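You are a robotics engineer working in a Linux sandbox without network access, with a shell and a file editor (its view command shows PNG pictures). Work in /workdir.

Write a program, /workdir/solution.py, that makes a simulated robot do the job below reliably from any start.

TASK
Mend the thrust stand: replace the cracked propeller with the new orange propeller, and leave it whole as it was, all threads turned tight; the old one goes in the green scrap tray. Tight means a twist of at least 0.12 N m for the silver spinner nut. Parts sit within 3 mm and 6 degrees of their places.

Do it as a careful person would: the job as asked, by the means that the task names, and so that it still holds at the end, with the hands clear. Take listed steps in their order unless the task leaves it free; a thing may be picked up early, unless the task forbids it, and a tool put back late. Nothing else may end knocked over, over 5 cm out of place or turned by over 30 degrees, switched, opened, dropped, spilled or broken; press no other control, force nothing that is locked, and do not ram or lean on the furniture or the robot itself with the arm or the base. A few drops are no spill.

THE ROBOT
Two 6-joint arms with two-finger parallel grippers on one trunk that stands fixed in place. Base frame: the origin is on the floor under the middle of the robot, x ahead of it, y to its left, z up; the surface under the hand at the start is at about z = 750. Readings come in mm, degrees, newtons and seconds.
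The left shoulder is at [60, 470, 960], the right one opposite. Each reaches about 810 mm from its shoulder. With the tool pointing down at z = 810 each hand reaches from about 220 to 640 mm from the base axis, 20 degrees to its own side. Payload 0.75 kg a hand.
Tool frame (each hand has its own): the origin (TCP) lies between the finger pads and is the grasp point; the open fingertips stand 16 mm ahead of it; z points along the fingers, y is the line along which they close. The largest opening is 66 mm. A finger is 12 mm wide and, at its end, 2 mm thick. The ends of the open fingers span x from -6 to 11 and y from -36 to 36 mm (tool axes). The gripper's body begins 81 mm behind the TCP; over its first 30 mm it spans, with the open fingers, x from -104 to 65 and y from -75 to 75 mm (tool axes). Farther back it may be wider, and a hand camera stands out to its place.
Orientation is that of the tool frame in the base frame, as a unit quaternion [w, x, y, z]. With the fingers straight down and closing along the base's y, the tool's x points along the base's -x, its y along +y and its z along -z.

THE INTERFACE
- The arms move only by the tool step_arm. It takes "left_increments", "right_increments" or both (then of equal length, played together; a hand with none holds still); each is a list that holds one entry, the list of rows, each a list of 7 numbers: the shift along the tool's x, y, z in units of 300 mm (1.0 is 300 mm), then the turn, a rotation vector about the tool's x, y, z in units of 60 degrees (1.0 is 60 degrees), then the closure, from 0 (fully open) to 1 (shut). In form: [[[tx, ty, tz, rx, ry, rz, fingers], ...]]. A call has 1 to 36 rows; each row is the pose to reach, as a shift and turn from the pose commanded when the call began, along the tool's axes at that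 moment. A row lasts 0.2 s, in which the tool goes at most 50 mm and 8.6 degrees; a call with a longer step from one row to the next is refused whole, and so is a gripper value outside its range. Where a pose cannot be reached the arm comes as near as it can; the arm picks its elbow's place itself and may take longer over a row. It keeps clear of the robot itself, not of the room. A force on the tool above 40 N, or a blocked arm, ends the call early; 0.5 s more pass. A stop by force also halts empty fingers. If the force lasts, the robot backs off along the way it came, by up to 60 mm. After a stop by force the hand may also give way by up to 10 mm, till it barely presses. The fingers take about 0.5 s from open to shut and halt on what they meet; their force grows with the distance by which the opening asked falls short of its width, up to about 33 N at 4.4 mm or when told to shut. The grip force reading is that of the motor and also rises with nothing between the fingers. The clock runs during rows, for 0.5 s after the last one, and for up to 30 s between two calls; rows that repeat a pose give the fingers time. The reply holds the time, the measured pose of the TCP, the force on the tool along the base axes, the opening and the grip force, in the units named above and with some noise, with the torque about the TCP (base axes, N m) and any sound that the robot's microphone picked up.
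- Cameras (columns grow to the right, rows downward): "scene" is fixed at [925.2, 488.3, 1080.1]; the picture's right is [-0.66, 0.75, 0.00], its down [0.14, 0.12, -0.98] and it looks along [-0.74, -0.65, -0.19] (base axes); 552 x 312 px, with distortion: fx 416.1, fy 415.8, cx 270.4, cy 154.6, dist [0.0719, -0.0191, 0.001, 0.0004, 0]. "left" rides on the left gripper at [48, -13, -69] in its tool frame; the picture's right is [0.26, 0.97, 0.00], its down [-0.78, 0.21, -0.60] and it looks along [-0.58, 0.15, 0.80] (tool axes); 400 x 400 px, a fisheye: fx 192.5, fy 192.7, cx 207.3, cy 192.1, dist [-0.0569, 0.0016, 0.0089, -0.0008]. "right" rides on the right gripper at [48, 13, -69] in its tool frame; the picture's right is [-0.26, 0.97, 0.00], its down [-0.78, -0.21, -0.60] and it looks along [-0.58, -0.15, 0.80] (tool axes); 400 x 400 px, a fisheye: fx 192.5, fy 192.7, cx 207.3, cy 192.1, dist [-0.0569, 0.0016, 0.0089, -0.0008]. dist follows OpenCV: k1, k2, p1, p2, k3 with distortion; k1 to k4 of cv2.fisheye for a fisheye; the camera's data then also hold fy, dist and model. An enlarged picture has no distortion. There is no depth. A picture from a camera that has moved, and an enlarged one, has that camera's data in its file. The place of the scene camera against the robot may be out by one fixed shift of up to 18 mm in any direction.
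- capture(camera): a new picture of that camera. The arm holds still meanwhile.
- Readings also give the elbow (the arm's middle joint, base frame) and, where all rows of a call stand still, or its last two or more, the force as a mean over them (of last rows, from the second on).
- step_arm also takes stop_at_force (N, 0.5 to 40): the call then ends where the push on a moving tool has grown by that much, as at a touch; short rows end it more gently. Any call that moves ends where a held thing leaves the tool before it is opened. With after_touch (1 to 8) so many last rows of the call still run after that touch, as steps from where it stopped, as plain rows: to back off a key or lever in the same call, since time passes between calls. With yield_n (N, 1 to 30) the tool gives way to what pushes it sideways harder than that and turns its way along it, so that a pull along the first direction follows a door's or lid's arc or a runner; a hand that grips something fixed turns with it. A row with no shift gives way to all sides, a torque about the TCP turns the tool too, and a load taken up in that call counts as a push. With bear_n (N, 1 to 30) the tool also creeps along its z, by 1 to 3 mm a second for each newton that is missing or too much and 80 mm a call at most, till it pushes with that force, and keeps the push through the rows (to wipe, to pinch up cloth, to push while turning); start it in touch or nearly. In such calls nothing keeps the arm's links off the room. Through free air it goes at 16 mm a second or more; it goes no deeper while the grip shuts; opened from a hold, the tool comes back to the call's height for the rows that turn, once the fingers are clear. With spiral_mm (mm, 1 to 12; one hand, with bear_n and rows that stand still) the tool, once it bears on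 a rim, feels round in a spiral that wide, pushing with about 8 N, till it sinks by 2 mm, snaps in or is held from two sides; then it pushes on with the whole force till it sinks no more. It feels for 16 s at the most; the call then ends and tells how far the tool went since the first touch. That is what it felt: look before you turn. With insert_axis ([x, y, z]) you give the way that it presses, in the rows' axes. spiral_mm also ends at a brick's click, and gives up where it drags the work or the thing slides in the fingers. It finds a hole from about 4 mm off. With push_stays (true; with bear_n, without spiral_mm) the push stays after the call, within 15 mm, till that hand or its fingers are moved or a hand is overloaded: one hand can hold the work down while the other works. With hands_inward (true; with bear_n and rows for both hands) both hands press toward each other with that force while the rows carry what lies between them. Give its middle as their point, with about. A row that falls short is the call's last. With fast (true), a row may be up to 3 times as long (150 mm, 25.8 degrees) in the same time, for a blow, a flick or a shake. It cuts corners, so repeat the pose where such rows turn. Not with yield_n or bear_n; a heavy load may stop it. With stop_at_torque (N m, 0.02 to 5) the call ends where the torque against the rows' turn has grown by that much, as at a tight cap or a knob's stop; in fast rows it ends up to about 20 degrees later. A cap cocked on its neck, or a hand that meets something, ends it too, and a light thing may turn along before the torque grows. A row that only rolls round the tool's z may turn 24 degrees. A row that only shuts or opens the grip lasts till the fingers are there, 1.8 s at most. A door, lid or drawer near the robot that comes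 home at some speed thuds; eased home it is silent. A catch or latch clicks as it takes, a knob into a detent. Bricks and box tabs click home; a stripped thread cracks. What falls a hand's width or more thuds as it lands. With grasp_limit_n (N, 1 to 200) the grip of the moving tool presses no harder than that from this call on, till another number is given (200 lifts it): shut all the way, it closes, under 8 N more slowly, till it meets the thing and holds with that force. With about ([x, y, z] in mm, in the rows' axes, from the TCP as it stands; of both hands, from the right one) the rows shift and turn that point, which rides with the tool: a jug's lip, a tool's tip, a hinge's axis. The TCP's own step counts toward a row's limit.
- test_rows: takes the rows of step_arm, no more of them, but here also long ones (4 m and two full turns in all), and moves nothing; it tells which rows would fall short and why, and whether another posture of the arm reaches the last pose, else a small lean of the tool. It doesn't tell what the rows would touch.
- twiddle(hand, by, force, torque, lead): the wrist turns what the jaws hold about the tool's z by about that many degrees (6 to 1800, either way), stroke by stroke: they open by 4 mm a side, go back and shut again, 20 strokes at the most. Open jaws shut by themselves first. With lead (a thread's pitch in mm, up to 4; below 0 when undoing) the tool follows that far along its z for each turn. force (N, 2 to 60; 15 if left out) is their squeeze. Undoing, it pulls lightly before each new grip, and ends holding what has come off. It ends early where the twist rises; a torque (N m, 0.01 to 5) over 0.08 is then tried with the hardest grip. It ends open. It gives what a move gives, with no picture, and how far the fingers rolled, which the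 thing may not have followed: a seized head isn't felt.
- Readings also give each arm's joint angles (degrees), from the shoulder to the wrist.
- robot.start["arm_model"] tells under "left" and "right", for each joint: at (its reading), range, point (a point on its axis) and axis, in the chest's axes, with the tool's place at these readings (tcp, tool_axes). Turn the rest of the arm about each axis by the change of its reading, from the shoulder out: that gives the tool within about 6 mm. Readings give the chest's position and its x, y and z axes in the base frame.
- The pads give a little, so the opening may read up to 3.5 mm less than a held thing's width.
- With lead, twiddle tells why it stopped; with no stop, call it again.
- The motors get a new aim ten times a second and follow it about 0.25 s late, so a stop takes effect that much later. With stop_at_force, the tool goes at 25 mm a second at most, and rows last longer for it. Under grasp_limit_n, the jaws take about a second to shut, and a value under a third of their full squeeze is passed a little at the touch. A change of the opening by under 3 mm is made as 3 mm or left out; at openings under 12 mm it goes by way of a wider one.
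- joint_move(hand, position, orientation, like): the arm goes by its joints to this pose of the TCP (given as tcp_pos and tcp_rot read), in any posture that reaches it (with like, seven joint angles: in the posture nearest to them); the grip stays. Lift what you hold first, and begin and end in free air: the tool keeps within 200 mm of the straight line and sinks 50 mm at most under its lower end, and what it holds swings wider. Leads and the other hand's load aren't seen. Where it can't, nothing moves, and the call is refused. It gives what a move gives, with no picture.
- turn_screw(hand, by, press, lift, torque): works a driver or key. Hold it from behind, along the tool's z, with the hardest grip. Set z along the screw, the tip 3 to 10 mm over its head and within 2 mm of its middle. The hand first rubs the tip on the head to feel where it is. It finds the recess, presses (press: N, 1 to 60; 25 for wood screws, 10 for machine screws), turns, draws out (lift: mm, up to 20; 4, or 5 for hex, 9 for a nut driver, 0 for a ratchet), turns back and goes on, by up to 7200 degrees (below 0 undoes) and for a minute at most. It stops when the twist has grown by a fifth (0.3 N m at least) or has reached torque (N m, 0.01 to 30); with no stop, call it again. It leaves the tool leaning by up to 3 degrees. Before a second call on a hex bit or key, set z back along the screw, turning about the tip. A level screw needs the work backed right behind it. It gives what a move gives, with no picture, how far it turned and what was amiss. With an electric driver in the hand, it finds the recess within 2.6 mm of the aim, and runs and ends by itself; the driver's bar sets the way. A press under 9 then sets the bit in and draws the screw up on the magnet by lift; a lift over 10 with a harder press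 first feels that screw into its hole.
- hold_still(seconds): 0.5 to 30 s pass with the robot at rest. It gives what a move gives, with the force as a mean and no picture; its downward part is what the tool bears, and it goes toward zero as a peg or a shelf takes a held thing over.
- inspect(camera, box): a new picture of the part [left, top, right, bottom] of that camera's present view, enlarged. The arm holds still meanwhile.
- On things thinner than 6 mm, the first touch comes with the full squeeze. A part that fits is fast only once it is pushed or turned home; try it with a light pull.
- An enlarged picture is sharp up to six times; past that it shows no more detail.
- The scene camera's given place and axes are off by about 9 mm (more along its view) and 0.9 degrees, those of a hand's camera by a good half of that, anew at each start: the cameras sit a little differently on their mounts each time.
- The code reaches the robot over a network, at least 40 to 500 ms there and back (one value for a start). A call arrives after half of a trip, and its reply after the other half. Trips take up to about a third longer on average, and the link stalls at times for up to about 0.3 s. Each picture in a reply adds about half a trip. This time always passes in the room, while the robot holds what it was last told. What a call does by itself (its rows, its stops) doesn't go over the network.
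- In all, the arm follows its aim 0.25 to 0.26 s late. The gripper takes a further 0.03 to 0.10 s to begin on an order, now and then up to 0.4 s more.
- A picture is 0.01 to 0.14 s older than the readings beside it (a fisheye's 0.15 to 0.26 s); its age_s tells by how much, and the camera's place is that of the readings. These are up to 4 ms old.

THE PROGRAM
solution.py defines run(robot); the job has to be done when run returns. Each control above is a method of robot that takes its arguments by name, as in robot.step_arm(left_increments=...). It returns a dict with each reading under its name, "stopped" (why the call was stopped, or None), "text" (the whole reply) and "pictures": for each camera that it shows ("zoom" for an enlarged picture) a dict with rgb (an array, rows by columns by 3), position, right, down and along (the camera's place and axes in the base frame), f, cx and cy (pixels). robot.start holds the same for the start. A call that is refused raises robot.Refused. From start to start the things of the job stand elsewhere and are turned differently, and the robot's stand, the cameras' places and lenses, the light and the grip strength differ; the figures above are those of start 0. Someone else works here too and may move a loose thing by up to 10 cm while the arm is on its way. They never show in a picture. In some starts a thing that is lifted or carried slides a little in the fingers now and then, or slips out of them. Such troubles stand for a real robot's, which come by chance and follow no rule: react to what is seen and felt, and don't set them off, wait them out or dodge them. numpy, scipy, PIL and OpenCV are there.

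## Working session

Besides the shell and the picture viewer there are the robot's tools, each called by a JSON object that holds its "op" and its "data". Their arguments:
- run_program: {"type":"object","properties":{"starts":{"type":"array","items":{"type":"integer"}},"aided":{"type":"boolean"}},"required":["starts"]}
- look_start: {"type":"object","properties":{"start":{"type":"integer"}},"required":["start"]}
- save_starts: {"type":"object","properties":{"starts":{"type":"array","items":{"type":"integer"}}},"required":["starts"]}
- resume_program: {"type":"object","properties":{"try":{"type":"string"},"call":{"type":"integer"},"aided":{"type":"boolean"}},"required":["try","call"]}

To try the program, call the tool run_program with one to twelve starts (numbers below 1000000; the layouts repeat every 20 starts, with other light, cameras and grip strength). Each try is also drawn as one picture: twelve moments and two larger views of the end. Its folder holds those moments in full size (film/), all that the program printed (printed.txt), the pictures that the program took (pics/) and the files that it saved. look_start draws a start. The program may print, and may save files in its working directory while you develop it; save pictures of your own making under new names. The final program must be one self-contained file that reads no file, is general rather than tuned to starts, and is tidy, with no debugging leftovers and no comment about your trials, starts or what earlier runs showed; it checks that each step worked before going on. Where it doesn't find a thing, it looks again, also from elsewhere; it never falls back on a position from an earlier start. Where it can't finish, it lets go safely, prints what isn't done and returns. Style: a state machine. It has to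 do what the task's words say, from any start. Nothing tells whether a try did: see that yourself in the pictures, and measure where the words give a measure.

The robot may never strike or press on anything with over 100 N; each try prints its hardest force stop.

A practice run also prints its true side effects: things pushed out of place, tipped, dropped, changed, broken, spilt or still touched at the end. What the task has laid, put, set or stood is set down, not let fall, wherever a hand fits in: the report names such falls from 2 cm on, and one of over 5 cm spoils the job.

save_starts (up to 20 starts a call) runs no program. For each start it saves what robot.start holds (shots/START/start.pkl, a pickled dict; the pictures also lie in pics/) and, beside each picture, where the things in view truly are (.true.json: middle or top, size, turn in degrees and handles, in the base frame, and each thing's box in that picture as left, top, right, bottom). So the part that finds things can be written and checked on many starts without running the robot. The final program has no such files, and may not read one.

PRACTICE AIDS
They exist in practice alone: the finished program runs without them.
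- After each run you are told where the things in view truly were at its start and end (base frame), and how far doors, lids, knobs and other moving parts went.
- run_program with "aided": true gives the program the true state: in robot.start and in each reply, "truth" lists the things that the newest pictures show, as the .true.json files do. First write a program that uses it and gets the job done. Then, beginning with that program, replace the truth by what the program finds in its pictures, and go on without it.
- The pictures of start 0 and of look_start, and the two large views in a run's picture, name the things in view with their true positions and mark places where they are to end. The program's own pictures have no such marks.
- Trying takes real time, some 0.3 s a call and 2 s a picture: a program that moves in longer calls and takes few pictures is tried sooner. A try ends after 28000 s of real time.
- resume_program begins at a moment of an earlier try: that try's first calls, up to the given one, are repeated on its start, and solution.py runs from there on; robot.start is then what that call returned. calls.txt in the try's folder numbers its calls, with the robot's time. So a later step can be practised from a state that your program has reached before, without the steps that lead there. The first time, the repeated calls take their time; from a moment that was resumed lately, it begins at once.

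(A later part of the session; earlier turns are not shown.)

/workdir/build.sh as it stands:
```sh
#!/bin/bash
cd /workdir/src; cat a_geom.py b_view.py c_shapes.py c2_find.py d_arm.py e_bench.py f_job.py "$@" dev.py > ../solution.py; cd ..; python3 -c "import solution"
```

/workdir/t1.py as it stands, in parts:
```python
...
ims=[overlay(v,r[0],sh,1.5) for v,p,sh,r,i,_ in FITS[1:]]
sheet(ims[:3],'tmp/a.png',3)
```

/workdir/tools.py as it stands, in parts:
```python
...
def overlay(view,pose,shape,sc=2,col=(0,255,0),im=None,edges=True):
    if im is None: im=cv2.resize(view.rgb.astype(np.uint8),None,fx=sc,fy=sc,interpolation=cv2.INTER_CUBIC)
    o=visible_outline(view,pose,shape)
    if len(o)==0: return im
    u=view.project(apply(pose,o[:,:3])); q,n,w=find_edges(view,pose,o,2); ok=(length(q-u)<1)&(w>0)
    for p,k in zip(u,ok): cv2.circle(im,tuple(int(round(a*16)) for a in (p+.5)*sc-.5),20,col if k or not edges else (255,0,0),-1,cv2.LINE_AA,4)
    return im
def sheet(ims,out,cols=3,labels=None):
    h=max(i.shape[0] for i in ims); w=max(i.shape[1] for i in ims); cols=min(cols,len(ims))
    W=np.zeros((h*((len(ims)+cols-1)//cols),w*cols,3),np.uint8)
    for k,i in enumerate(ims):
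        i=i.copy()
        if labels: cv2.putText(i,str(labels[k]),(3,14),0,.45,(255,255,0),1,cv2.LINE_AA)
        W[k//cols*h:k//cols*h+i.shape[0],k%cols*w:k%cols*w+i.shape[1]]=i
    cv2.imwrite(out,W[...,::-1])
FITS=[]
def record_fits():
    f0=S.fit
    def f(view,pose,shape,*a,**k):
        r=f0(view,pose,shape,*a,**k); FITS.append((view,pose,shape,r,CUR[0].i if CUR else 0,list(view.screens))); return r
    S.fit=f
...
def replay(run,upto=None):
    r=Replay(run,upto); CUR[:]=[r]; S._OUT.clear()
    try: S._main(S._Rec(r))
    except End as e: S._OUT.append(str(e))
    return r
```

{"op": "run_program", "data": {"starts": [7], "aided": true}}

```text
start 7: the program ran to its end; ended at 337 s after 74 calls; force stops 0; side effects: none; picture: runs/016_start7/film.png
truly, at the start (base frame, mm): new orange propeller middle [327.0, 176.0, 772.0], turned 24.0 degrees; blue thrust washer middle [325.0, 30.0, 848.0], turned -90.0 degrees; silver spinner nut middle [325.0, 30.0, 867.0], turned -90.0 degrees; cracked propeller middle [325.0, 30.0, 839.0], turned -90.0 degrees; green scrap tray top [346.0, -190.0, 754.0], turned -89.0 degrees; propeller peg middle [327.0, 176.0, 763.0], turned -66.0 degrees; thrust stand middle [325.0, 30.0, 806.0], turned -90.0 degrees; green scrap tray middle [346.0, -190.0, 761.0], turned -89.0 degrees; red propeller nut middle [586.0, -179.0, 947.0], turned -90.0 degrees; motor bell middle [586.0, -179.0, 925.0], turned to 0.0 degrees (shut 0.0, open 360.0); roll stick middle [295.0, 402.0, 816.0], turned to -0.0 degrees (shut -25.0, open 25.0); long-nose pliers middle [595.0, -205.0, 759.0], turned -85.0 degrees; pliers handle middle [612.0, -189.0, 759.0], turned to -0.0 degrees (shut 0.0, open 35.0); transmitter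 power button middle [295.0, 450.0, 792.0], slid to -0.0 (shut 0.0, open 2.0); radio transmitter middle [317.0, 450.0, 771.0], turned -90.0 degrees; blue spudger middle [652.0, -143.0, 757.0], turned -106.0 degrees
truly, at the end (base frame, mm): new orange propeller middle [327.0, 176.0, 772.0], turned 24.0 degrees; blue thrust washer middle [325.0, 30.0, 848.0], turned -90.0 degrees; silver spinner nut middle [325.0, 30.0, 867.0], turned -90.0 degrees; cracked propeller middle [325.0, 30.0, 839.0], turned -90.0 degrees; green scrap tray top [346.0, -190.0, 754.0], turned -89.0 degrees; thrust stand middle [325.0, 30.0, 806.0], turned -90.0 degrees; propeller peg middle [327.0, 176.0, 763.0], turned -66.0 degrees; green scrap tray middle [346.0, -190.0, 761.0], turned -89.0 degrees; red propeller nut middle [586.0, -179.0, 947.0], turned -90.0 degrees; motor bell middle [586.0, -179.0, 925.0], turned to 0.0 degrees (shut 0.0, open 360.0); long-nose pliers middle [595.0, -205.0, 759.0], turned -85.0 degrees; pliers handle middle [612.0, -189.0, 759.0], turned to -0.0 degrees (shut 0.0, open 35.0); roll stick middle [295.0, 402.0, 816.0], turned to -0.0 degrees (shut -25.0, open 25.0); voltage checker middle [660.0, 151.0, 756.0], turned -10.0 degrees; blue spudger middle [652.0, -143.0, 757.0], turned -106.0 degrees; transmitter power button middle [295.0, 450.0, 792.0], slid to -0.0 (shut 0.0, open 2.0)
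truly, parts that move: motor bell turns from 0 (shut) to 360 (open) degrees: 0 at the start, 0 to 0 on the way, 0 at the end; roll stick turns from -25 (shut) to 25 (open) degrees: -0 at the start, -0 to -0 on the way, -0 at the end; pliers handle turns from 0 (shut) to 35 (open) degrees: -0 at the start, -0 to -0 on the way, -0 at the end; transmitter power button slides from 0 (shut) to 2 (open) mm: -0 at the start, -0 to -0 on the way, -0 at the end
```

```bash
cd /workdir; grep -v "T#" runs/016_start7/notes.txt | cut -c1-150
```

```text
J2 1 [-0.04  0.79  0.1  -0.06  0.19 -0.03]   cum [-0.04  0.79  0.1  -0.06  0.19 -0.03]
J2 1 [-0.01 -1.02 -0.12  0.16  0.01 -0.03]   cum [-0.04 -0.23 -0.02  0.1   0.2  -0.06]
J2 1 [ 0.03  0.94  0.05 -0.07 -0.17  0.05]   cum [-0.01  0.71  0.02  0.03  0.03 -0.01]
J2 1 [ 0.   -1.19 -0.05 -0.11 -0.15  0.02]   cum [-0.01 -0.48 -0.02 -0.08 -0.11  0.01]
J2 1 [-0.02  0.76  0.16  0.03 -0.14 -0.02]   cum [-0.03  0.28  0.13 -0.05 -0.26 -0.02]
J2 1 [ 0.04 -0.61 -0.07 -0.07  0.32  0.05]   cum [ 0.01 -0.33  0.06 -0.11  0.06  0.03]
J2 1 [ 0.    1.12 -0.06 -0.    0.12  0.  ]   cum [ 0.01  0.79  0.01 -0.11  0.18  0.03]
J2 1 [-0.07 -1.24  0.11  0.1  -0.11 -0.09]   cum [-0.06 -0.45  0.12 -0.01  0.07 -0.05]
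rest [ 0.1   0.69  0.65 -0.17 -0.02  0.1 ]
J2 6 [-0.01  0.83  0.17  0.19 -0.18 -0.05]   cum [-0.01  0.83  0.17  0.19 -0.18 -0.05]
J2 6 [-0.03 -0.93 -0.17  0.02  0.43 -0.03]   cum [-0.04 -0.1  -0.    0.21  0.25 -0.08]
J2 6 [ 0.02  0.95  0.05 -0.02 -0.33  0.02]   cum [-0.03  0.85  0.05  0.19 -0.09 -0.06]
J2 6 [-0.03 -0.87  0.02  0.14  0.38 -0.05]   cum [-0.06 -0.02  0.06  0.33  0.3  -0.11]
J2 6 [-0.    0.85  0.01 -0.14 -0.39  0.02]   cum [-0.06  0.84  0.07  0.19 -0.1  -0.09]
J2 6 [ 0.   -1.09  0.14 -0.15 -0.01  0.03]   cum [-0.06 -0.25  0.21  0.05 -0.11 -0.06]
J2 6 [ 0.02  1.13 -0.11  0.04 -0.    0.01]   cum [-0.04  0.88  0.1   0.09 -0.11 -0.05]
J2 6 [-0.   -1.16  0.02  0.06  0.06 -0.01]   cum [-0.04 -0.28  0.12  0.15 -0.05 -0.07]
rest [ 0.07  0.48  0.97 -0.02 -0.34  0.05]
J2 30 [-0.01  1.11 -0.01  0.06  0.18 -0.02]   cum [-0.01  1.11 -0.01  0.06  0.18 -0.02]
J2 30 [ 0.02 -1.12 -0.28 -0.16  0.18  0.05]   cum [ 0.01 -0.01 -0.29 -0.1   0.36  0.03]
J2 30 [ 0.03  1.03  0.04  0.05 -0.04  0.02]   cum [ 0.04  1.01 -0.25 -0.06  0.32  0.05]
J2 30 [-0.04 -1.05 -0.02  0.06 -0.01 -0.06]   cum [-0.   -0.03 -0.27  0.    0.3  -0.  ]
J2 30 [ 0.01  1.06  0.26  0.   -0.15  0.01]   cum [ 0.01  1.03 -0.01  0.    0.16  0.01]
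J2 30 [ 0.   -1.01 -0.11 -0.09  0.25  0.02]   cum [ 0.01  0.02 -0.11 -0.09  0.41  0.03]
J2 30 [-0.02  0.88  0.17  0.14 -0.34 -0.14]   cum [-0.01  0.9   0.06  0.04  0.06 -0.12]
J2 30 [-0.   -0.75 -0.3  -0.08  0.44  0.01]   cum [-0.01  0.15 -0.24 -0.03  0.5  -0.11]
rest [ 0.08  0.58  0.79 -0.07 -0.1   0.07]
J6 1 [ 0.04  0.07 -0.04  0.02 -0.18  4.76]   cum [ 0.04  0.07 -0.04  0.02 -0.18  4.76]
J6 1 [-0.3   0.09 -0.18 -0.11  0.54 -9.01]   cum [-0.26  0.16 -0.22 -0.09  0.36 -4.25]
J6 1 [ 0.11 -0.07  0.11  0.13 -0.25  9.23]   cum [-0.15  0.09 -0.1   0.05  0.11  4.98]
J6 1 [-0.08 -0.04  0.05 -0.08  0.04 -9.21]   cum [-0.23  0.06 -0.06 -0.04  0.15 -4.23]
J6 1 [ 0.12  0.    0.03  0.02 -0.18  9.1 ]   cum [-0.11  0.06 -0.02 -0.02 -0.03  4.87]
J6 1 [-0.1   0.01  0.01 -0.07  0.01 -9.01]   cum [-0.21  0.07 -0.01 -0.09 -0.02 -4.15]
J6 1 [-0.02  0.06 -0.06  0.2   0.16  8.98]   cum [-0.23  0.13 -0.07  0.11  0.14  4.83]
J6 1 [-0.03 -0.02  0.04 -0.04 -0.12 -9.21]   cum [-0.26  0.11 -0.03  0.07  0.02 -4.38]
rest [ 0.    0.68  1.03 -0.01 -0.35 -0.18]
J6 10 [ 0.04 -0.11  0.22 -0.07 -0.2   5.29]   cum [ 0.04 -0.11  0.22 -0.07 -0.2   5.29]
J6 10 [-0.25  0.05 -0.09  0.08  0.13 -9.35]   cum [-0.21 -0.06  0.13  0.01 -0.07 -4.06]
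J6 10 [ 0.08 -0.01  0.01 -0.02  0.01  9.18]   cum [-0.12 -0.08  0.14 -0.01 -0.06  5.11]
J6 10 [-0.11  0.02 -0.03  0.02  0.01 -9.3 ]   cum [-0.23 -0.06  0.11  0.01 -0.05 -4.18]
J6 10 [ 0.09 -0.05  0.05 -0.02  0.01  9.28]   cum [-0.14 -0.11  0.16 -0.01 -0.04  5.09]
J6 10 [-0.11 -0.02  0.03  0.02 -0.02 -9.2 ]   cum [-0.25 -0.13  0.19  0.01 -0.06 -4.11]
J6 10 [ 0.12  0.   -0.02 -0.02  0.03  9.26]   cum [-0.13 -0.13  0.17 -0.01 -0.03  5.15]
J6 10 [-0.11  0.1  -0.17  0.02  0.07 -9.26]   cum [-0.25 -0.03 -0.    0.01  0.03 -4.1 ]
rest [-0.02  0.6   1.06 -0.01 -0.3  -0.04]
J5 1 [ 0.01  0.01 -0.04  0.13  0.74 -0.02]   cum [ 0.01  0.01 -0.04  0.13  0.74 -0.02]
J5 1 [ 0.03 -0.02  0.01 -0.09 -0.86  0.04]   cum [ 0.03 -0.01 -0.03  0.05 -0.12  0.02]
J5 1 [-0.   -0.01 -0.02 -0.22  1.07 -0.07]   cum [ 0.03 -0.02 -0.05 -0.17  0.94 -0.04]
J5 1 [ 0.01 -0.02  0.01  0.06 -1.07  0.1 ]   cum [ 0.03 -0.03 -0.04 -0.11 -0.13  0.05]
J5 1 [ 0.01  0.01  0.03  0.09  0.83 -0.11]   cum [ 0.04 -0.03 -0.01 -0.02  0.7  -0.05]
J5 1 [-0.02  0.04 -0.11  0.   -1.11  0.08]   cum [ 0.02  0.01 -0.11 -0.02 -0.41  0.02]
J5 1 [-0.01  0.07 -0.08 -0.01  0.94 -0.11]   cum [ 0.01  0.08 -0.2  -0.03  0.53 -0.08]
J5 1 [ 0.01 -0.07 -0.03  0.14 -0.37  0.08]   cum [ 0.01  0.01 -0.22  0.1   0.16 -0.  ]
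rest [ 0.06  0.62  1.03 -0.07 -0.39 -0.11]
J5 10 [ 0.03 -0.01 -0.    0.09  0.88  0.08]   cum [ 0.03 -0.01 -0.    0.09  0.88  0.08]
J5 10 [ 0.    0.05 -0.11 -0.05 -0.97  0.11]   cum [ 0.03  0.04 -0.11  0.04 -0.09  0.18]
J5 10 [-0.05 -0.04  0.09  0.14  0.66 -0.07]   cum [-0.02  0.   -0.02  0.18  0.58  0.11]
J5 10 [ 0.04 -0.03  0.01 -0.16 -1.21 -0.09]   cum [ 0.03 -0.03 -0.01  0.02 -0.63  0.02]
J5 10 [ 0.02  0.04  0.03 -0.07  0.75  0.19]   cum [ 0.05  0.02  0.03 -0.05  0.11  0.21]
J5 10 [-0.03  0.01 -0.06  0.25 -0.22 -0.07]   cum [ 0.02  0.03 -0.04  0.2  -0.11  0.14]
J5 10 [-0.    0.   -0.   -0.12  0.73  0.02]   cum [ 0.02  0.03 -0.04  0.08  0.62  0.16]
J5 10 [-0.03  0.03 -0.03  0.   -1.18 -0.18]   cum [-0.01  0.07 -0.07  0.08 -0.56 -0.02]
rest [ 0.12  0.7   0.97 -0.11 -0.25  0.02]
```

```bash
cd /workdir; ./build.sh; cat > an19.py <<'EOF'
from tools import *
import sys
record_fits()
try: r=replay(sys.argv[1])
except Exception as e: print(e)
ims=[];lab=[]
for view,pose,shape,res,i,scr in FITS:
    if shape is S.nut_outline:
        view.screens=scr
        ims.append(overlay(view,res[0],shape,sc=420/view.size[0])); lab.append(f'{i} {res[1]:.2f}')
print(len(ims),lab, view.size)
sel=[int(a) for a in sys.argv[2:]]
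sheet([ims[k] for k in sel],'tmp/a.png',3,[lab[k] for k in sel])
EOF
python3 an19.py 014_start7 0 7 8 9 10 11 12 13 14
```

```text
the spinner nut does not go over the shaft
20 ['53 0.77', '60 0.56', '68 0.56', '75 0.73', '92 0.63', '100 0.57', '108 0.72', '116 0.62', '127 0.70', '135 0.71', '147 0.59', '349 0.86', '351 0.76', '358 0.72', '367 0.68', '382 0.66', '398 0.68', '423 0.69', '444 0.68', '460 0.70'] [400 400]
```

View /workdir/tmp/a.png

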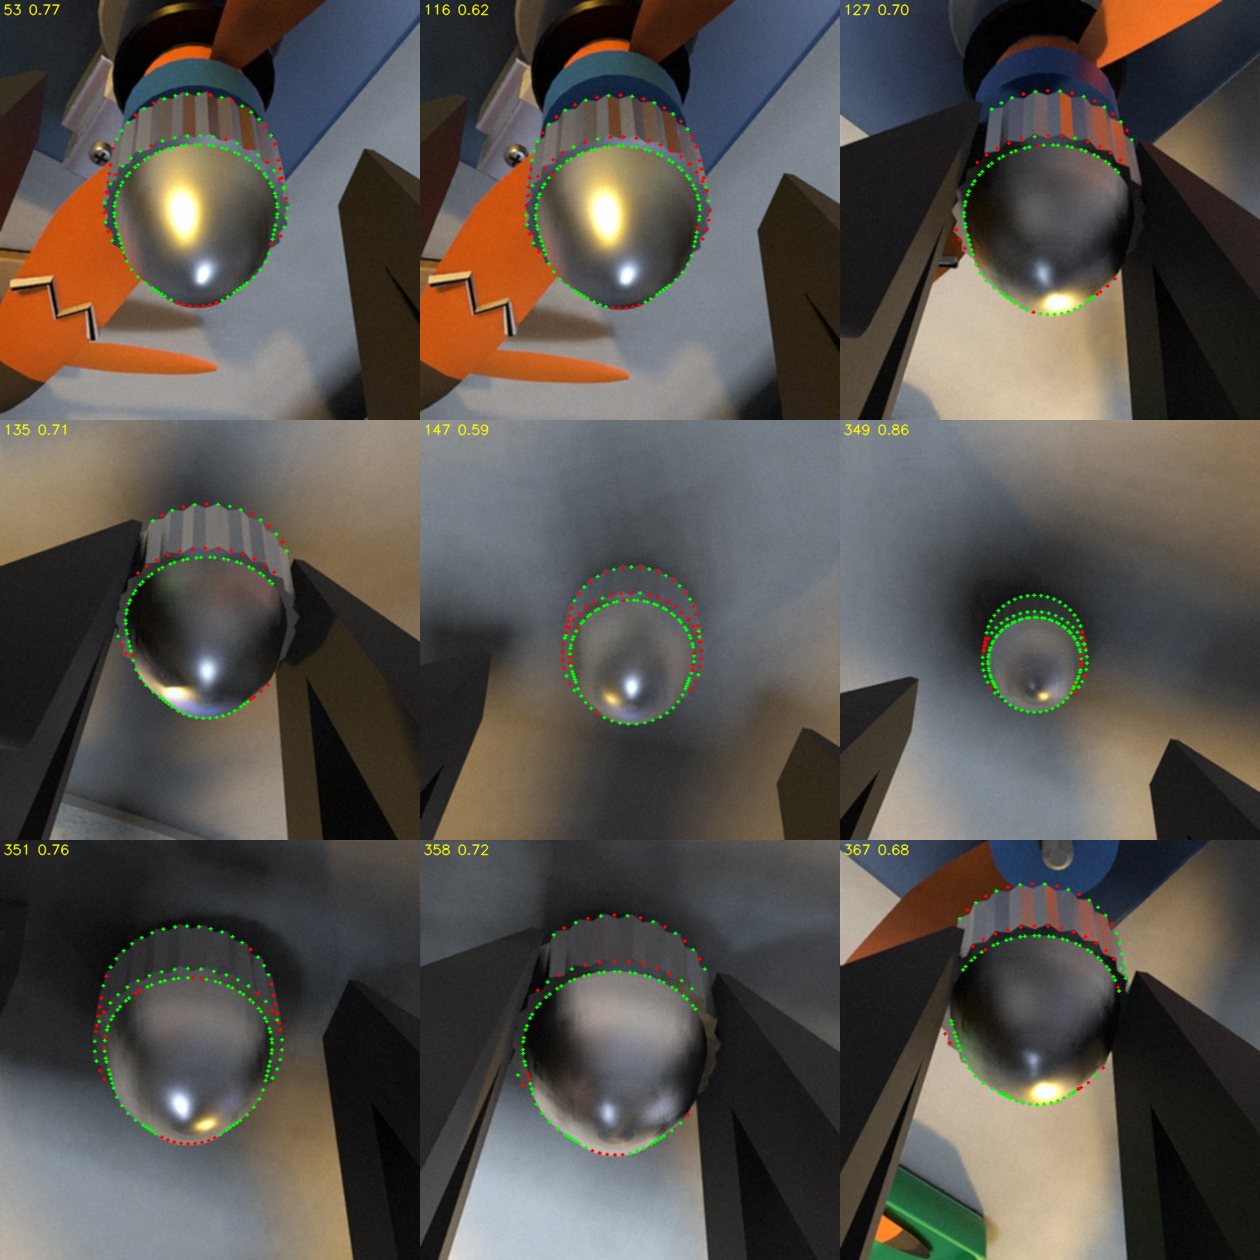

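```bash
cd /workdir; cat > an20.py <<'EOF'
from tools import *
import sys
record_fits()
try: r=replay(sys.argv[1])
except Exception as e: print(e)
ims=[];lab=[]
for view,pose,shape,res,i,scr in FITS:
    if shape is S.tray_outline:
        view.screens=scr
        ims.append(overlay(view,res[0],shape,sc=1.6)); lab.append(f'{i} {res[1]:.2f}')
sheet(ims,'tmp/a.png',3,lab)
EOF
python3 an20.py 014_start7; ls runs/014_start7/pics | sed -n 15,30p
```

```text
the spinner nut does not go over the shaft
012_left.json
012_left.png
014_left.json
014_left.png
015_zoom.json
015_zoom.png
016_zoom.json
016_zoom.png
018_left.json
018_left.png
022_right.json
022_right.png
023_zoom.json
023_zoom.png
024_zoom.json
024_zoom.png
```

View /workdir/tmp/a.png

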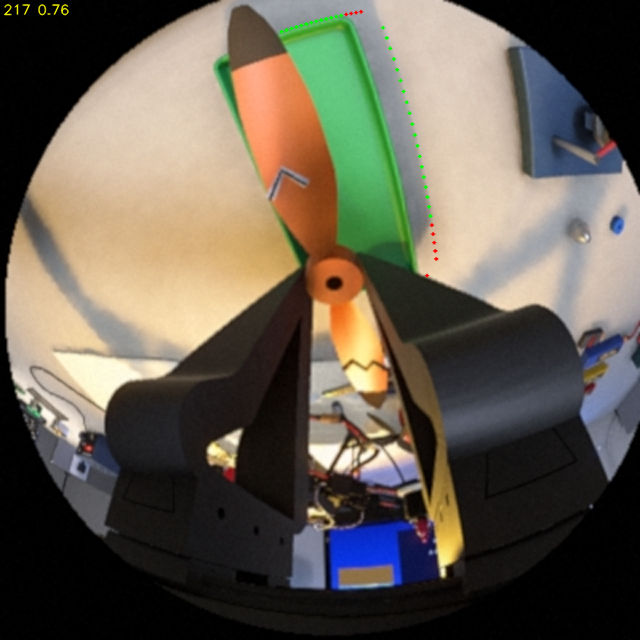

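```bash
cd /workdir && cat build.sh && wc -l src/*.py && cat src/a_geom.py src/b_view.py
```

```text
#!/bin/bash
cd /workdir/src; cat a_geom.py b_view.py c_shapes.py c2_find.py d_arm.py e_bench.py f_job.py "$@" dev.py > ../solution.py; cd ..; python3 -c "import solution"
  108 src/a_geom.py
  243 src/b_view.py
  107 src/c2_find.py
  142 src/c_shapes.py
  258 src/d_arm.py
   36 src/dev.py
  200 src/e_bench.py
  360 src/f_job.py
   24 src/x0.py
   27 src/x1.py
   51 src/x2.py
   21 src/x3.py
   19 src/x4.py
 1596 total
"""Mend the thrust stand: swap the cracked propeller for the new one.

Lengths are in mm and angles in degrees. Poses are 4 x 4 matrices. The arms'
readings are off by some millimetres and degrees, so each arm corrects them from
what its hand camera sees: first its own fingers, then the stand, whose shape is
fitted to the edges in the picture. The job itself is the state machine in Job.
"""
import cv2
import numpy as np
from scipy.optimize import least_squares
from scipy.spatial.transform import Rotation

X, Y, Z = np.eye(3)


class Mishap(Exception):
    """A step did not work, but may if it is begun again."""


# ---------------------------------------------------------------- geometry

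def frame(rotation=None, position=(0, 0, 0)):
    pose = np.eye(4)
    pose[:3, 3] = position
    if rotation is not None:
        pose[:3, :3] = rotation
    return pose


def shift(x=0.0, y=0.0, z=0.0):
    return frame(None, (x, y, z))


def turn(vector):
    """The pose that turns by a rotation vector."""
    return frame(Rotation.from_rotvec(vector, degrees=True).as_matrix())


def twist(six):
    """The pose made of a shift and a rotation vector."""
    return shift(*six[:3]) @ turn(six[3:])


def turn_of(pose):
    return Rotation.from_matrix(pose[:3, :3]).as_rotvec(degrees=True)


def untwist(pose):
    return np.r_[pose[:3, 3], turn_of(pose)]


def inverse(pose):
    return frame(pose[:3, :3].T, -pose[:3, :3].T @ pose[:3, 3])


def apply(pose, points):
    return np.asarray(points, float) @ pose[:3, :3].T + pose[:3, 3]


def difference(goal, pose):
    """The shift and the turn from pose to goal, along their common axes."""
    return np.r_[goal[:3, 3] - pose[:3, 3], turn_of(goal @ inverse(pose))]


def displaced(pose, six):
    """The pose shifted, and turned about its own origin, along the outer axes."""
    return frame(turn(six[3:])[:3, :3] @ pose[:3, :3], pose[:3, 3] + six[:3])


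def length(vector):
    return np.linalg.norm(vector, axis=-1)


def unit(vector):
    vector = np.asarray(vector, float)
    return vector / np.maximum(length(vector), 1e-9)[..., None]


def heading(vector):
    return np.degrees(np.arctan2(vector[1], vector[0]))


def wrapped(angle, period=360.0):
    return (angle + period / 2) % period - period / 2


def lean_of(axis):
    """How far an axis leans from the vertical."""
    return np.degrees(np.arccos(np.clip(axis[2], -1, 1)))


def from_axes(columns, position):
    return frame(Rotation.from_matrix(np.array(columns, float).T).as_matrix(), position)


def grid(radius, step):
    steps = np.arange(-(radius // step), radius // step + 1) * step
    return np.stack(np.meshgrid(steps, steps), -1).reshape(-1, 2)


def ramp(value, low, high):
    return np.clip((value - low) / (high - low), 0, 1)


def jacobian(function, at, step=1e-2):
    value = function(at)
    return value, np.array([(function(at + step * e) - value) / step for e in np.eye(len(at))]).T


# ---------------------------------------------------------------- pictures

class View:
    """A picture, its lens and the camera's pose."""

    def __init__(self, picture):
        self.rgb = np.asarray(picture["rgb"], np.float32)
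        self.size = np.array(self.rgb.shape[1::-1])
        self.focal = np.array([picture["f"], picture.get("fy", picture["f"])])
        self.centre = np.array([picture["cx"], picture["cy"]])
        self.lens = picture.get("model")
        self.dist = np.array(picture.get("dist", np.zeros(5)), float)
        self.pose = from_axes([picture[k] for k in ("right", "down", "along")], picture["position"])
        self.screens = []

    def project(self, points):
        """The pixels of points that are given in the camera's frame."""
        points = np.asarray(points, float)
        flat, depth, k = points[..., :2], points[..., 2], self.dist
        if self.lens == "fisheye":
            angle = np.arctan2(length(flat), depth)
            flat = unit(flat) * (angle * np.polyval([*k[::-1], 1], angle ** 2))[..., None]
        else:
            flat = flat / np.maximum(depth, 1e-3)[..., None]
            r2 = np.minimum(length(flat) ** 2, 2)
            flat = flat * np.polyval([k[4], k[1], k[0], 1], r2)[..., None]
        return self.centre + self.focal * flat

    def pixels(self, points):
        return self.project(apply(inverse(self.pose), points))

    def rays(self, pixels):
        """The directions in which these pixels look, in the camera's frame."""
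        pixels = np.asarray(pixels, float).reshape(-1, 1, 2)
        flat = (pixels - self.centre) / self.focal
        if self.lens == "fisheye":
            angles = np.linspace(0, 1.5, 200)
            angle = np.interp(length(flat), angles * np.polyval([*self.dist[::-1], 1], angles ** 2), angles)
            return np.c_[unit(flat[:, 0]) * np.sin(angle), np.cos(angle)]
        flat = cv2.undistortPoints(flat, np.eye(3), self.dist)
        return unit(np.c_[flat[:, 0], np.ones(len(flat))])

    def on_level(self, pixels, z):
        """Where the pixels' rays meet the level z."""
        rays = self.rays(pixels) @ self.pose[:3, :3].T
        return self.pose[:3, 3] + rays * ((z - self.pose[2, 3]) / np.minimum(rays[:, 2:], -1e-3))

    def shows(self, points):
        """Which points (camera's frame) lie in the picture and behind no screen."""
        pixels = self.project(points)
        seen = (pixels > 2).all(-1) & (pixels < self.size - 3).all(-1) & (points[..., 2] > 0.25 * length(points))
        for screen in self.screens:
            seen &= ~screen(points)
        return seen

    def sample(self, image, pixels):
        maps = np.moveaxis(np.clip(pixels, -1e4, 1e4), -1, 0).astype(np.float32, order="C")
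        return cv2.remap(image, maps[0], maps[1], cv2.INTER_LINEAR, borderMode=cv2.BORDER_REPLICATE)


# ---------------------------------------------------------------- fitting shapes to edges
# An outline is an array with a row for each point on a shape's edges: the point,
# the edge's direction, the outward direction, and a tint: the mix of red, green
# and blue that rises outward across the edge (all zero if it may go either way).

ANY = (0, 0, 0)
DARK = (0.58, 0.58, 0.58)
BLUISH = (0.95, 0.2, -0.25)
BLUE = (0.8, 0, -0.6)
ORANGE = (-0.6, 0.25, 0.75)
GREEN = (0.6, -0.5, 0.6)


def edge(points, along, outward, tint=ANY):
    return np.hstack(np.broadcast_arrays(points, unit(along), unit(outward), np.array(tint, float)))


def line(start, end, outward, tint, count):
    start, end = np.array(start, float), np.array(end, float)
    return edge(np.linspace(start, end, count + 2)[1:-1], end - start, outward, tint)


def circle(radius, z, tint=ANY, count=48):
    angles = np.linspace(0, 2 * np.pi, count, endpoint=False)
    outward = np.c_[np.cos(angles), np.sin(angles), 0 * angles]
    return edge(radius * outward + z * Z, np.cross(Z, outward), outward, tint)


def arc(eye, radius, z, near, tint=ANY, count=48):
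    """The part of an upright cylinder's rim that faces the eye, or the rest of it."""
    rim = circle(radius, z, tint, count)
    return rim[(rim[:, 6:9] @ eye > radius) == near]


def flanks(eye, radius, foot, top, tint=ANY):
    """The two straight sides of an upright cylinder's silhouette."""
    away = length(eye[:2])
    if away <= radius * 1.05:
        return np.zeros((0, 12))
    sides = [turn(Z * (heading(eye) + sign * np.degrees(np.arccos(radius / away))))[:3, 0] for sign in (-1, 1)]
    return np.vstack([line(radius * s + foot * Z, radius * s + top * Z, s, tint, int(top - foot) // 3 + 1)
                      for s in sides])


def drum(eye, radius, foot, top, tint=ANY, count=48):
    """The silhouette of an upright cylinder, seen from above."""
    return np.vstack([arc(eye, radius, top, False, tint, count), arc(eye, radius, foot, True, tint, count),
                      flanks(eye, radius, foot, top, tint)])


def slab(eye, half, foot, top, rounding, tint, count=24, corner=0.0, mirrors=0.35):
    """The level edges in the silhouette of a box with rounded edges, seen from above.

    A side face that is seen at a grazing angle mirrors the bench, so its edge is left out.
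    """
    edges = []
    for out, along, reach, span in ((X, Y, half[0], half[1]), (Y, X, half[1], half[0])):
        for sign in (-1, 1):
            grazing = (sign * out @ eye - reach) / (eye[2] - top)
            below = grazing > 0.015
            if below and grazing < mirrors:
                continue
            middle = sign * out * (reach - rounding) + Z * (foot + rounding if below else top - rounding)
            normal = unit(np.cross(along, middle - eye))
            normal *= np.sign(sign * normal @ out)
            ends = [middle + rounding * normal + end * (span - rounding - corner) * along for end in (-1, 1)]
            edges.append(line(*ends, normal, tint, count))
    return np.vstack(edges)


def behind_drums(eye, points, drums):
    """Which points are hidden by upright cylinders (radius, foot, top) on the z axis."""
    sight = eye - points
    closest = -(points[:, :2] * sight[:, :2]).sum(1) / np.maximum(length(sight[:, :2]) ** 2, 1e-9)
    hidden = np.zeros(len(points), bool)
    for radius, foot, top in drums:
        low, high = (np.clip((z - points[:, 2]) / sight[:, 2], 0, 1) for z in (foot, top))
        nearest = points[:, :2] + np.clip(closest, low, high)[:, None] * sight[:, :2]
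        hidden |= (high > low + 1e-6) & (length(nearest) < radius - 0.15)
    return hidden


def edge_pixels(view, pose, outline):
    """The pixels of an outline, and its tangents and outward normals in the picture."""
    pixels, ahead, outside = (view.project(apply(pose, outline[:, :3] + step))
                              for step in (0, 0.2 * outline[:, 3:6], 0.2 * outline[:, 6:9]))
    tangents = unit(ahead - pixels)
    normals = tangents[:, ::-1] * (1, -1)
    return pixels, tangents, normals * np.sign(((outside - pixels) * normals).sum(1))[:, None]


def contrast(slopes, tints):
    """How strongly colour slopes (points x samples x 3) look like the expected edges."""
    signed = np.einsum("psc,pc->ps", slopes, tints)
    return np.where(tints.any(1)[:, None], signed, length(slopes))


def find_edges(view, pose, outline, reach):
    """The picture's edges within reach pixels of an outline: places, normals and weights."""
    pixels, tangents, normals = edge_pixels(view, pose, outline)
    offsets = np.arange(-reach - 2.5, reach + 2.6, 0.5)
    across = pixels[:, None] + offsets[:, None] * normals[:, None]
    colours = sum(view.sample(view.rgb, across + k * tangents[:, None]) for k in (-1, 0, 1)) / 3
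    strength = contrast(colours[:, 4:] - colours[:, :-4] + colours[:, 3:-1] - colours[:, 1:-3], outline[:, 9:])
    before, middle, after, offsets = strength[:, :-2], strength[:, 1:-1], strength[:, 2:], offsets[3:-3]
    peaks = np.where((middle >= before) & (middle > after) & (middle > 8), middle, 0)
    best = np.arange(len(pixels)), np.argmax(peaks * np.exp(-(offsets / reach) ** 2), axis=1)
    bend = np.minimum(before[best] - 2 * middle[best] + after[best], -1e-6)
    offset = offsets[best[1]] + np.clip(0.25 * (before[best] - after[best]) / bend, -0.5, 0.5)
    return pixels + offset[:, None] * normals, normals, np.minimum(peaks[best] / 35, 1)


def visible_outline(view, pose, shape):
    outline = shape(inverse(pose)[:3, 3])
    return outline[view.shows(apply(pose, outline[:, :3]))] if len(outline) else outline


def fit(view, pose, shape, leeway, reaches=(6, 4, 3, 2, 2), expected=None):
    """Refine a shape's pose in the camera's frame.

    shape(eye) gives the outline as seen from a place in the shape's frame. leeway is
    how far the pose may well lie from the expected one, along and about its own axes.
    Gives the pose, and the share and the number of the outline's points that lie on an edge.
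    """
    expected = pose if expected is None else expected
    state = untwist(inverse(expected) @ pose)
    on_edge = np.zeros(1, bool)
    for reach in reaches:
        outline = visible_outline(view, expected @ twist(state), shape)
        if len(outline) < 8:
            return pose, 0.0, 0
        found, normals, weights = find_edges(view, expected @ twist(state), outline, reach)
        stiffness = (0.25 * reach / np.asarray(leeway, float)) ** 2

        def misses(six):
            return ((view.project(apply(expected @ twist(six), outline[:, :3])) - found) * normals).sum(1)

        miss, slope = jacobian(misses, state)
        for _ in range(5):
            trust = weights / (1 + (miss / (0.3 * reach)) ** 2) ** 2
            step = -np.linalg.solve(slope.T @ (slope * trust[:, None]) + np.diag(stiffness),
                                    slope.T @ (trust * miss) + stiffness * state)
            state, miss = state + step, miss + slope @ step
        on_edge = (np.abs(miss) < 1) & (weights > 0)
    return expected @ twist(state), on_edge.mean(), int(on_edge.sum())


def edge_scores(view, outline, pixels, normals, blur):
    """How well an outline lies on edges at each of several placings (points x placings x 2)."""
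    smooth = cv2.GaussianBlur(np.log(view.rgb + 25), (0, 0), 0.8 * blur)
    across = sum(view.sample(cv2.Sobel(smooth, -1, *order) * blur / 8, pixels) * normals[:, k, None, None]
                 for k, order in enumerate(((1, 0), (0, 1))))
    return np.clip(contrast(across, outline[:, 9:]), -0.03, 0.12).mean(0)


def search(view, poses, shape, radius, step):
    """The best of several poses (camera's frame), each slid over the picture by up to radius pixels."""
    slides = grid(radius, step)
    best = (-np.inf, poses[0], None, None)
    for pose in poses:
        outline = visible_outline(view, pose, shape)
        if len(outline) < 8:
            continue
        pixels, _, normals = edge_pixels(view, pose, outline)
        scores = edge_scores(view, outline, pixels[:, None] + slides, normals, step)
        if scores.max() > best[0]:
            best = (scores.max(), pose, outline[:, :3], pixels + slides[scores.argmax()])
    _, pose, points, pixels = best
    if points is None:
        return pose
    moved = least_squares(lambda s: (view.project(apply(pose, points) + s) - pixels).ravel(), np.zeros(3)).x
    return shift(*moved) @ pose


def pick(view, pose, changes, shape, blur):
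    """The best of several small changes to a pose, given in the shape's frame."""
    outline = visible_outline(view, pose, shape)
    if len(outline) < 8:
        return pose
    pixels = view.project(np.stack([apply(pose @ change, outline[:, :3]) for change in changes], 1))
    return pose @ changes[edge_scores(view, outline, pixels, edge_pixels(view, pose, outline)[2], blur).argmax()]
```

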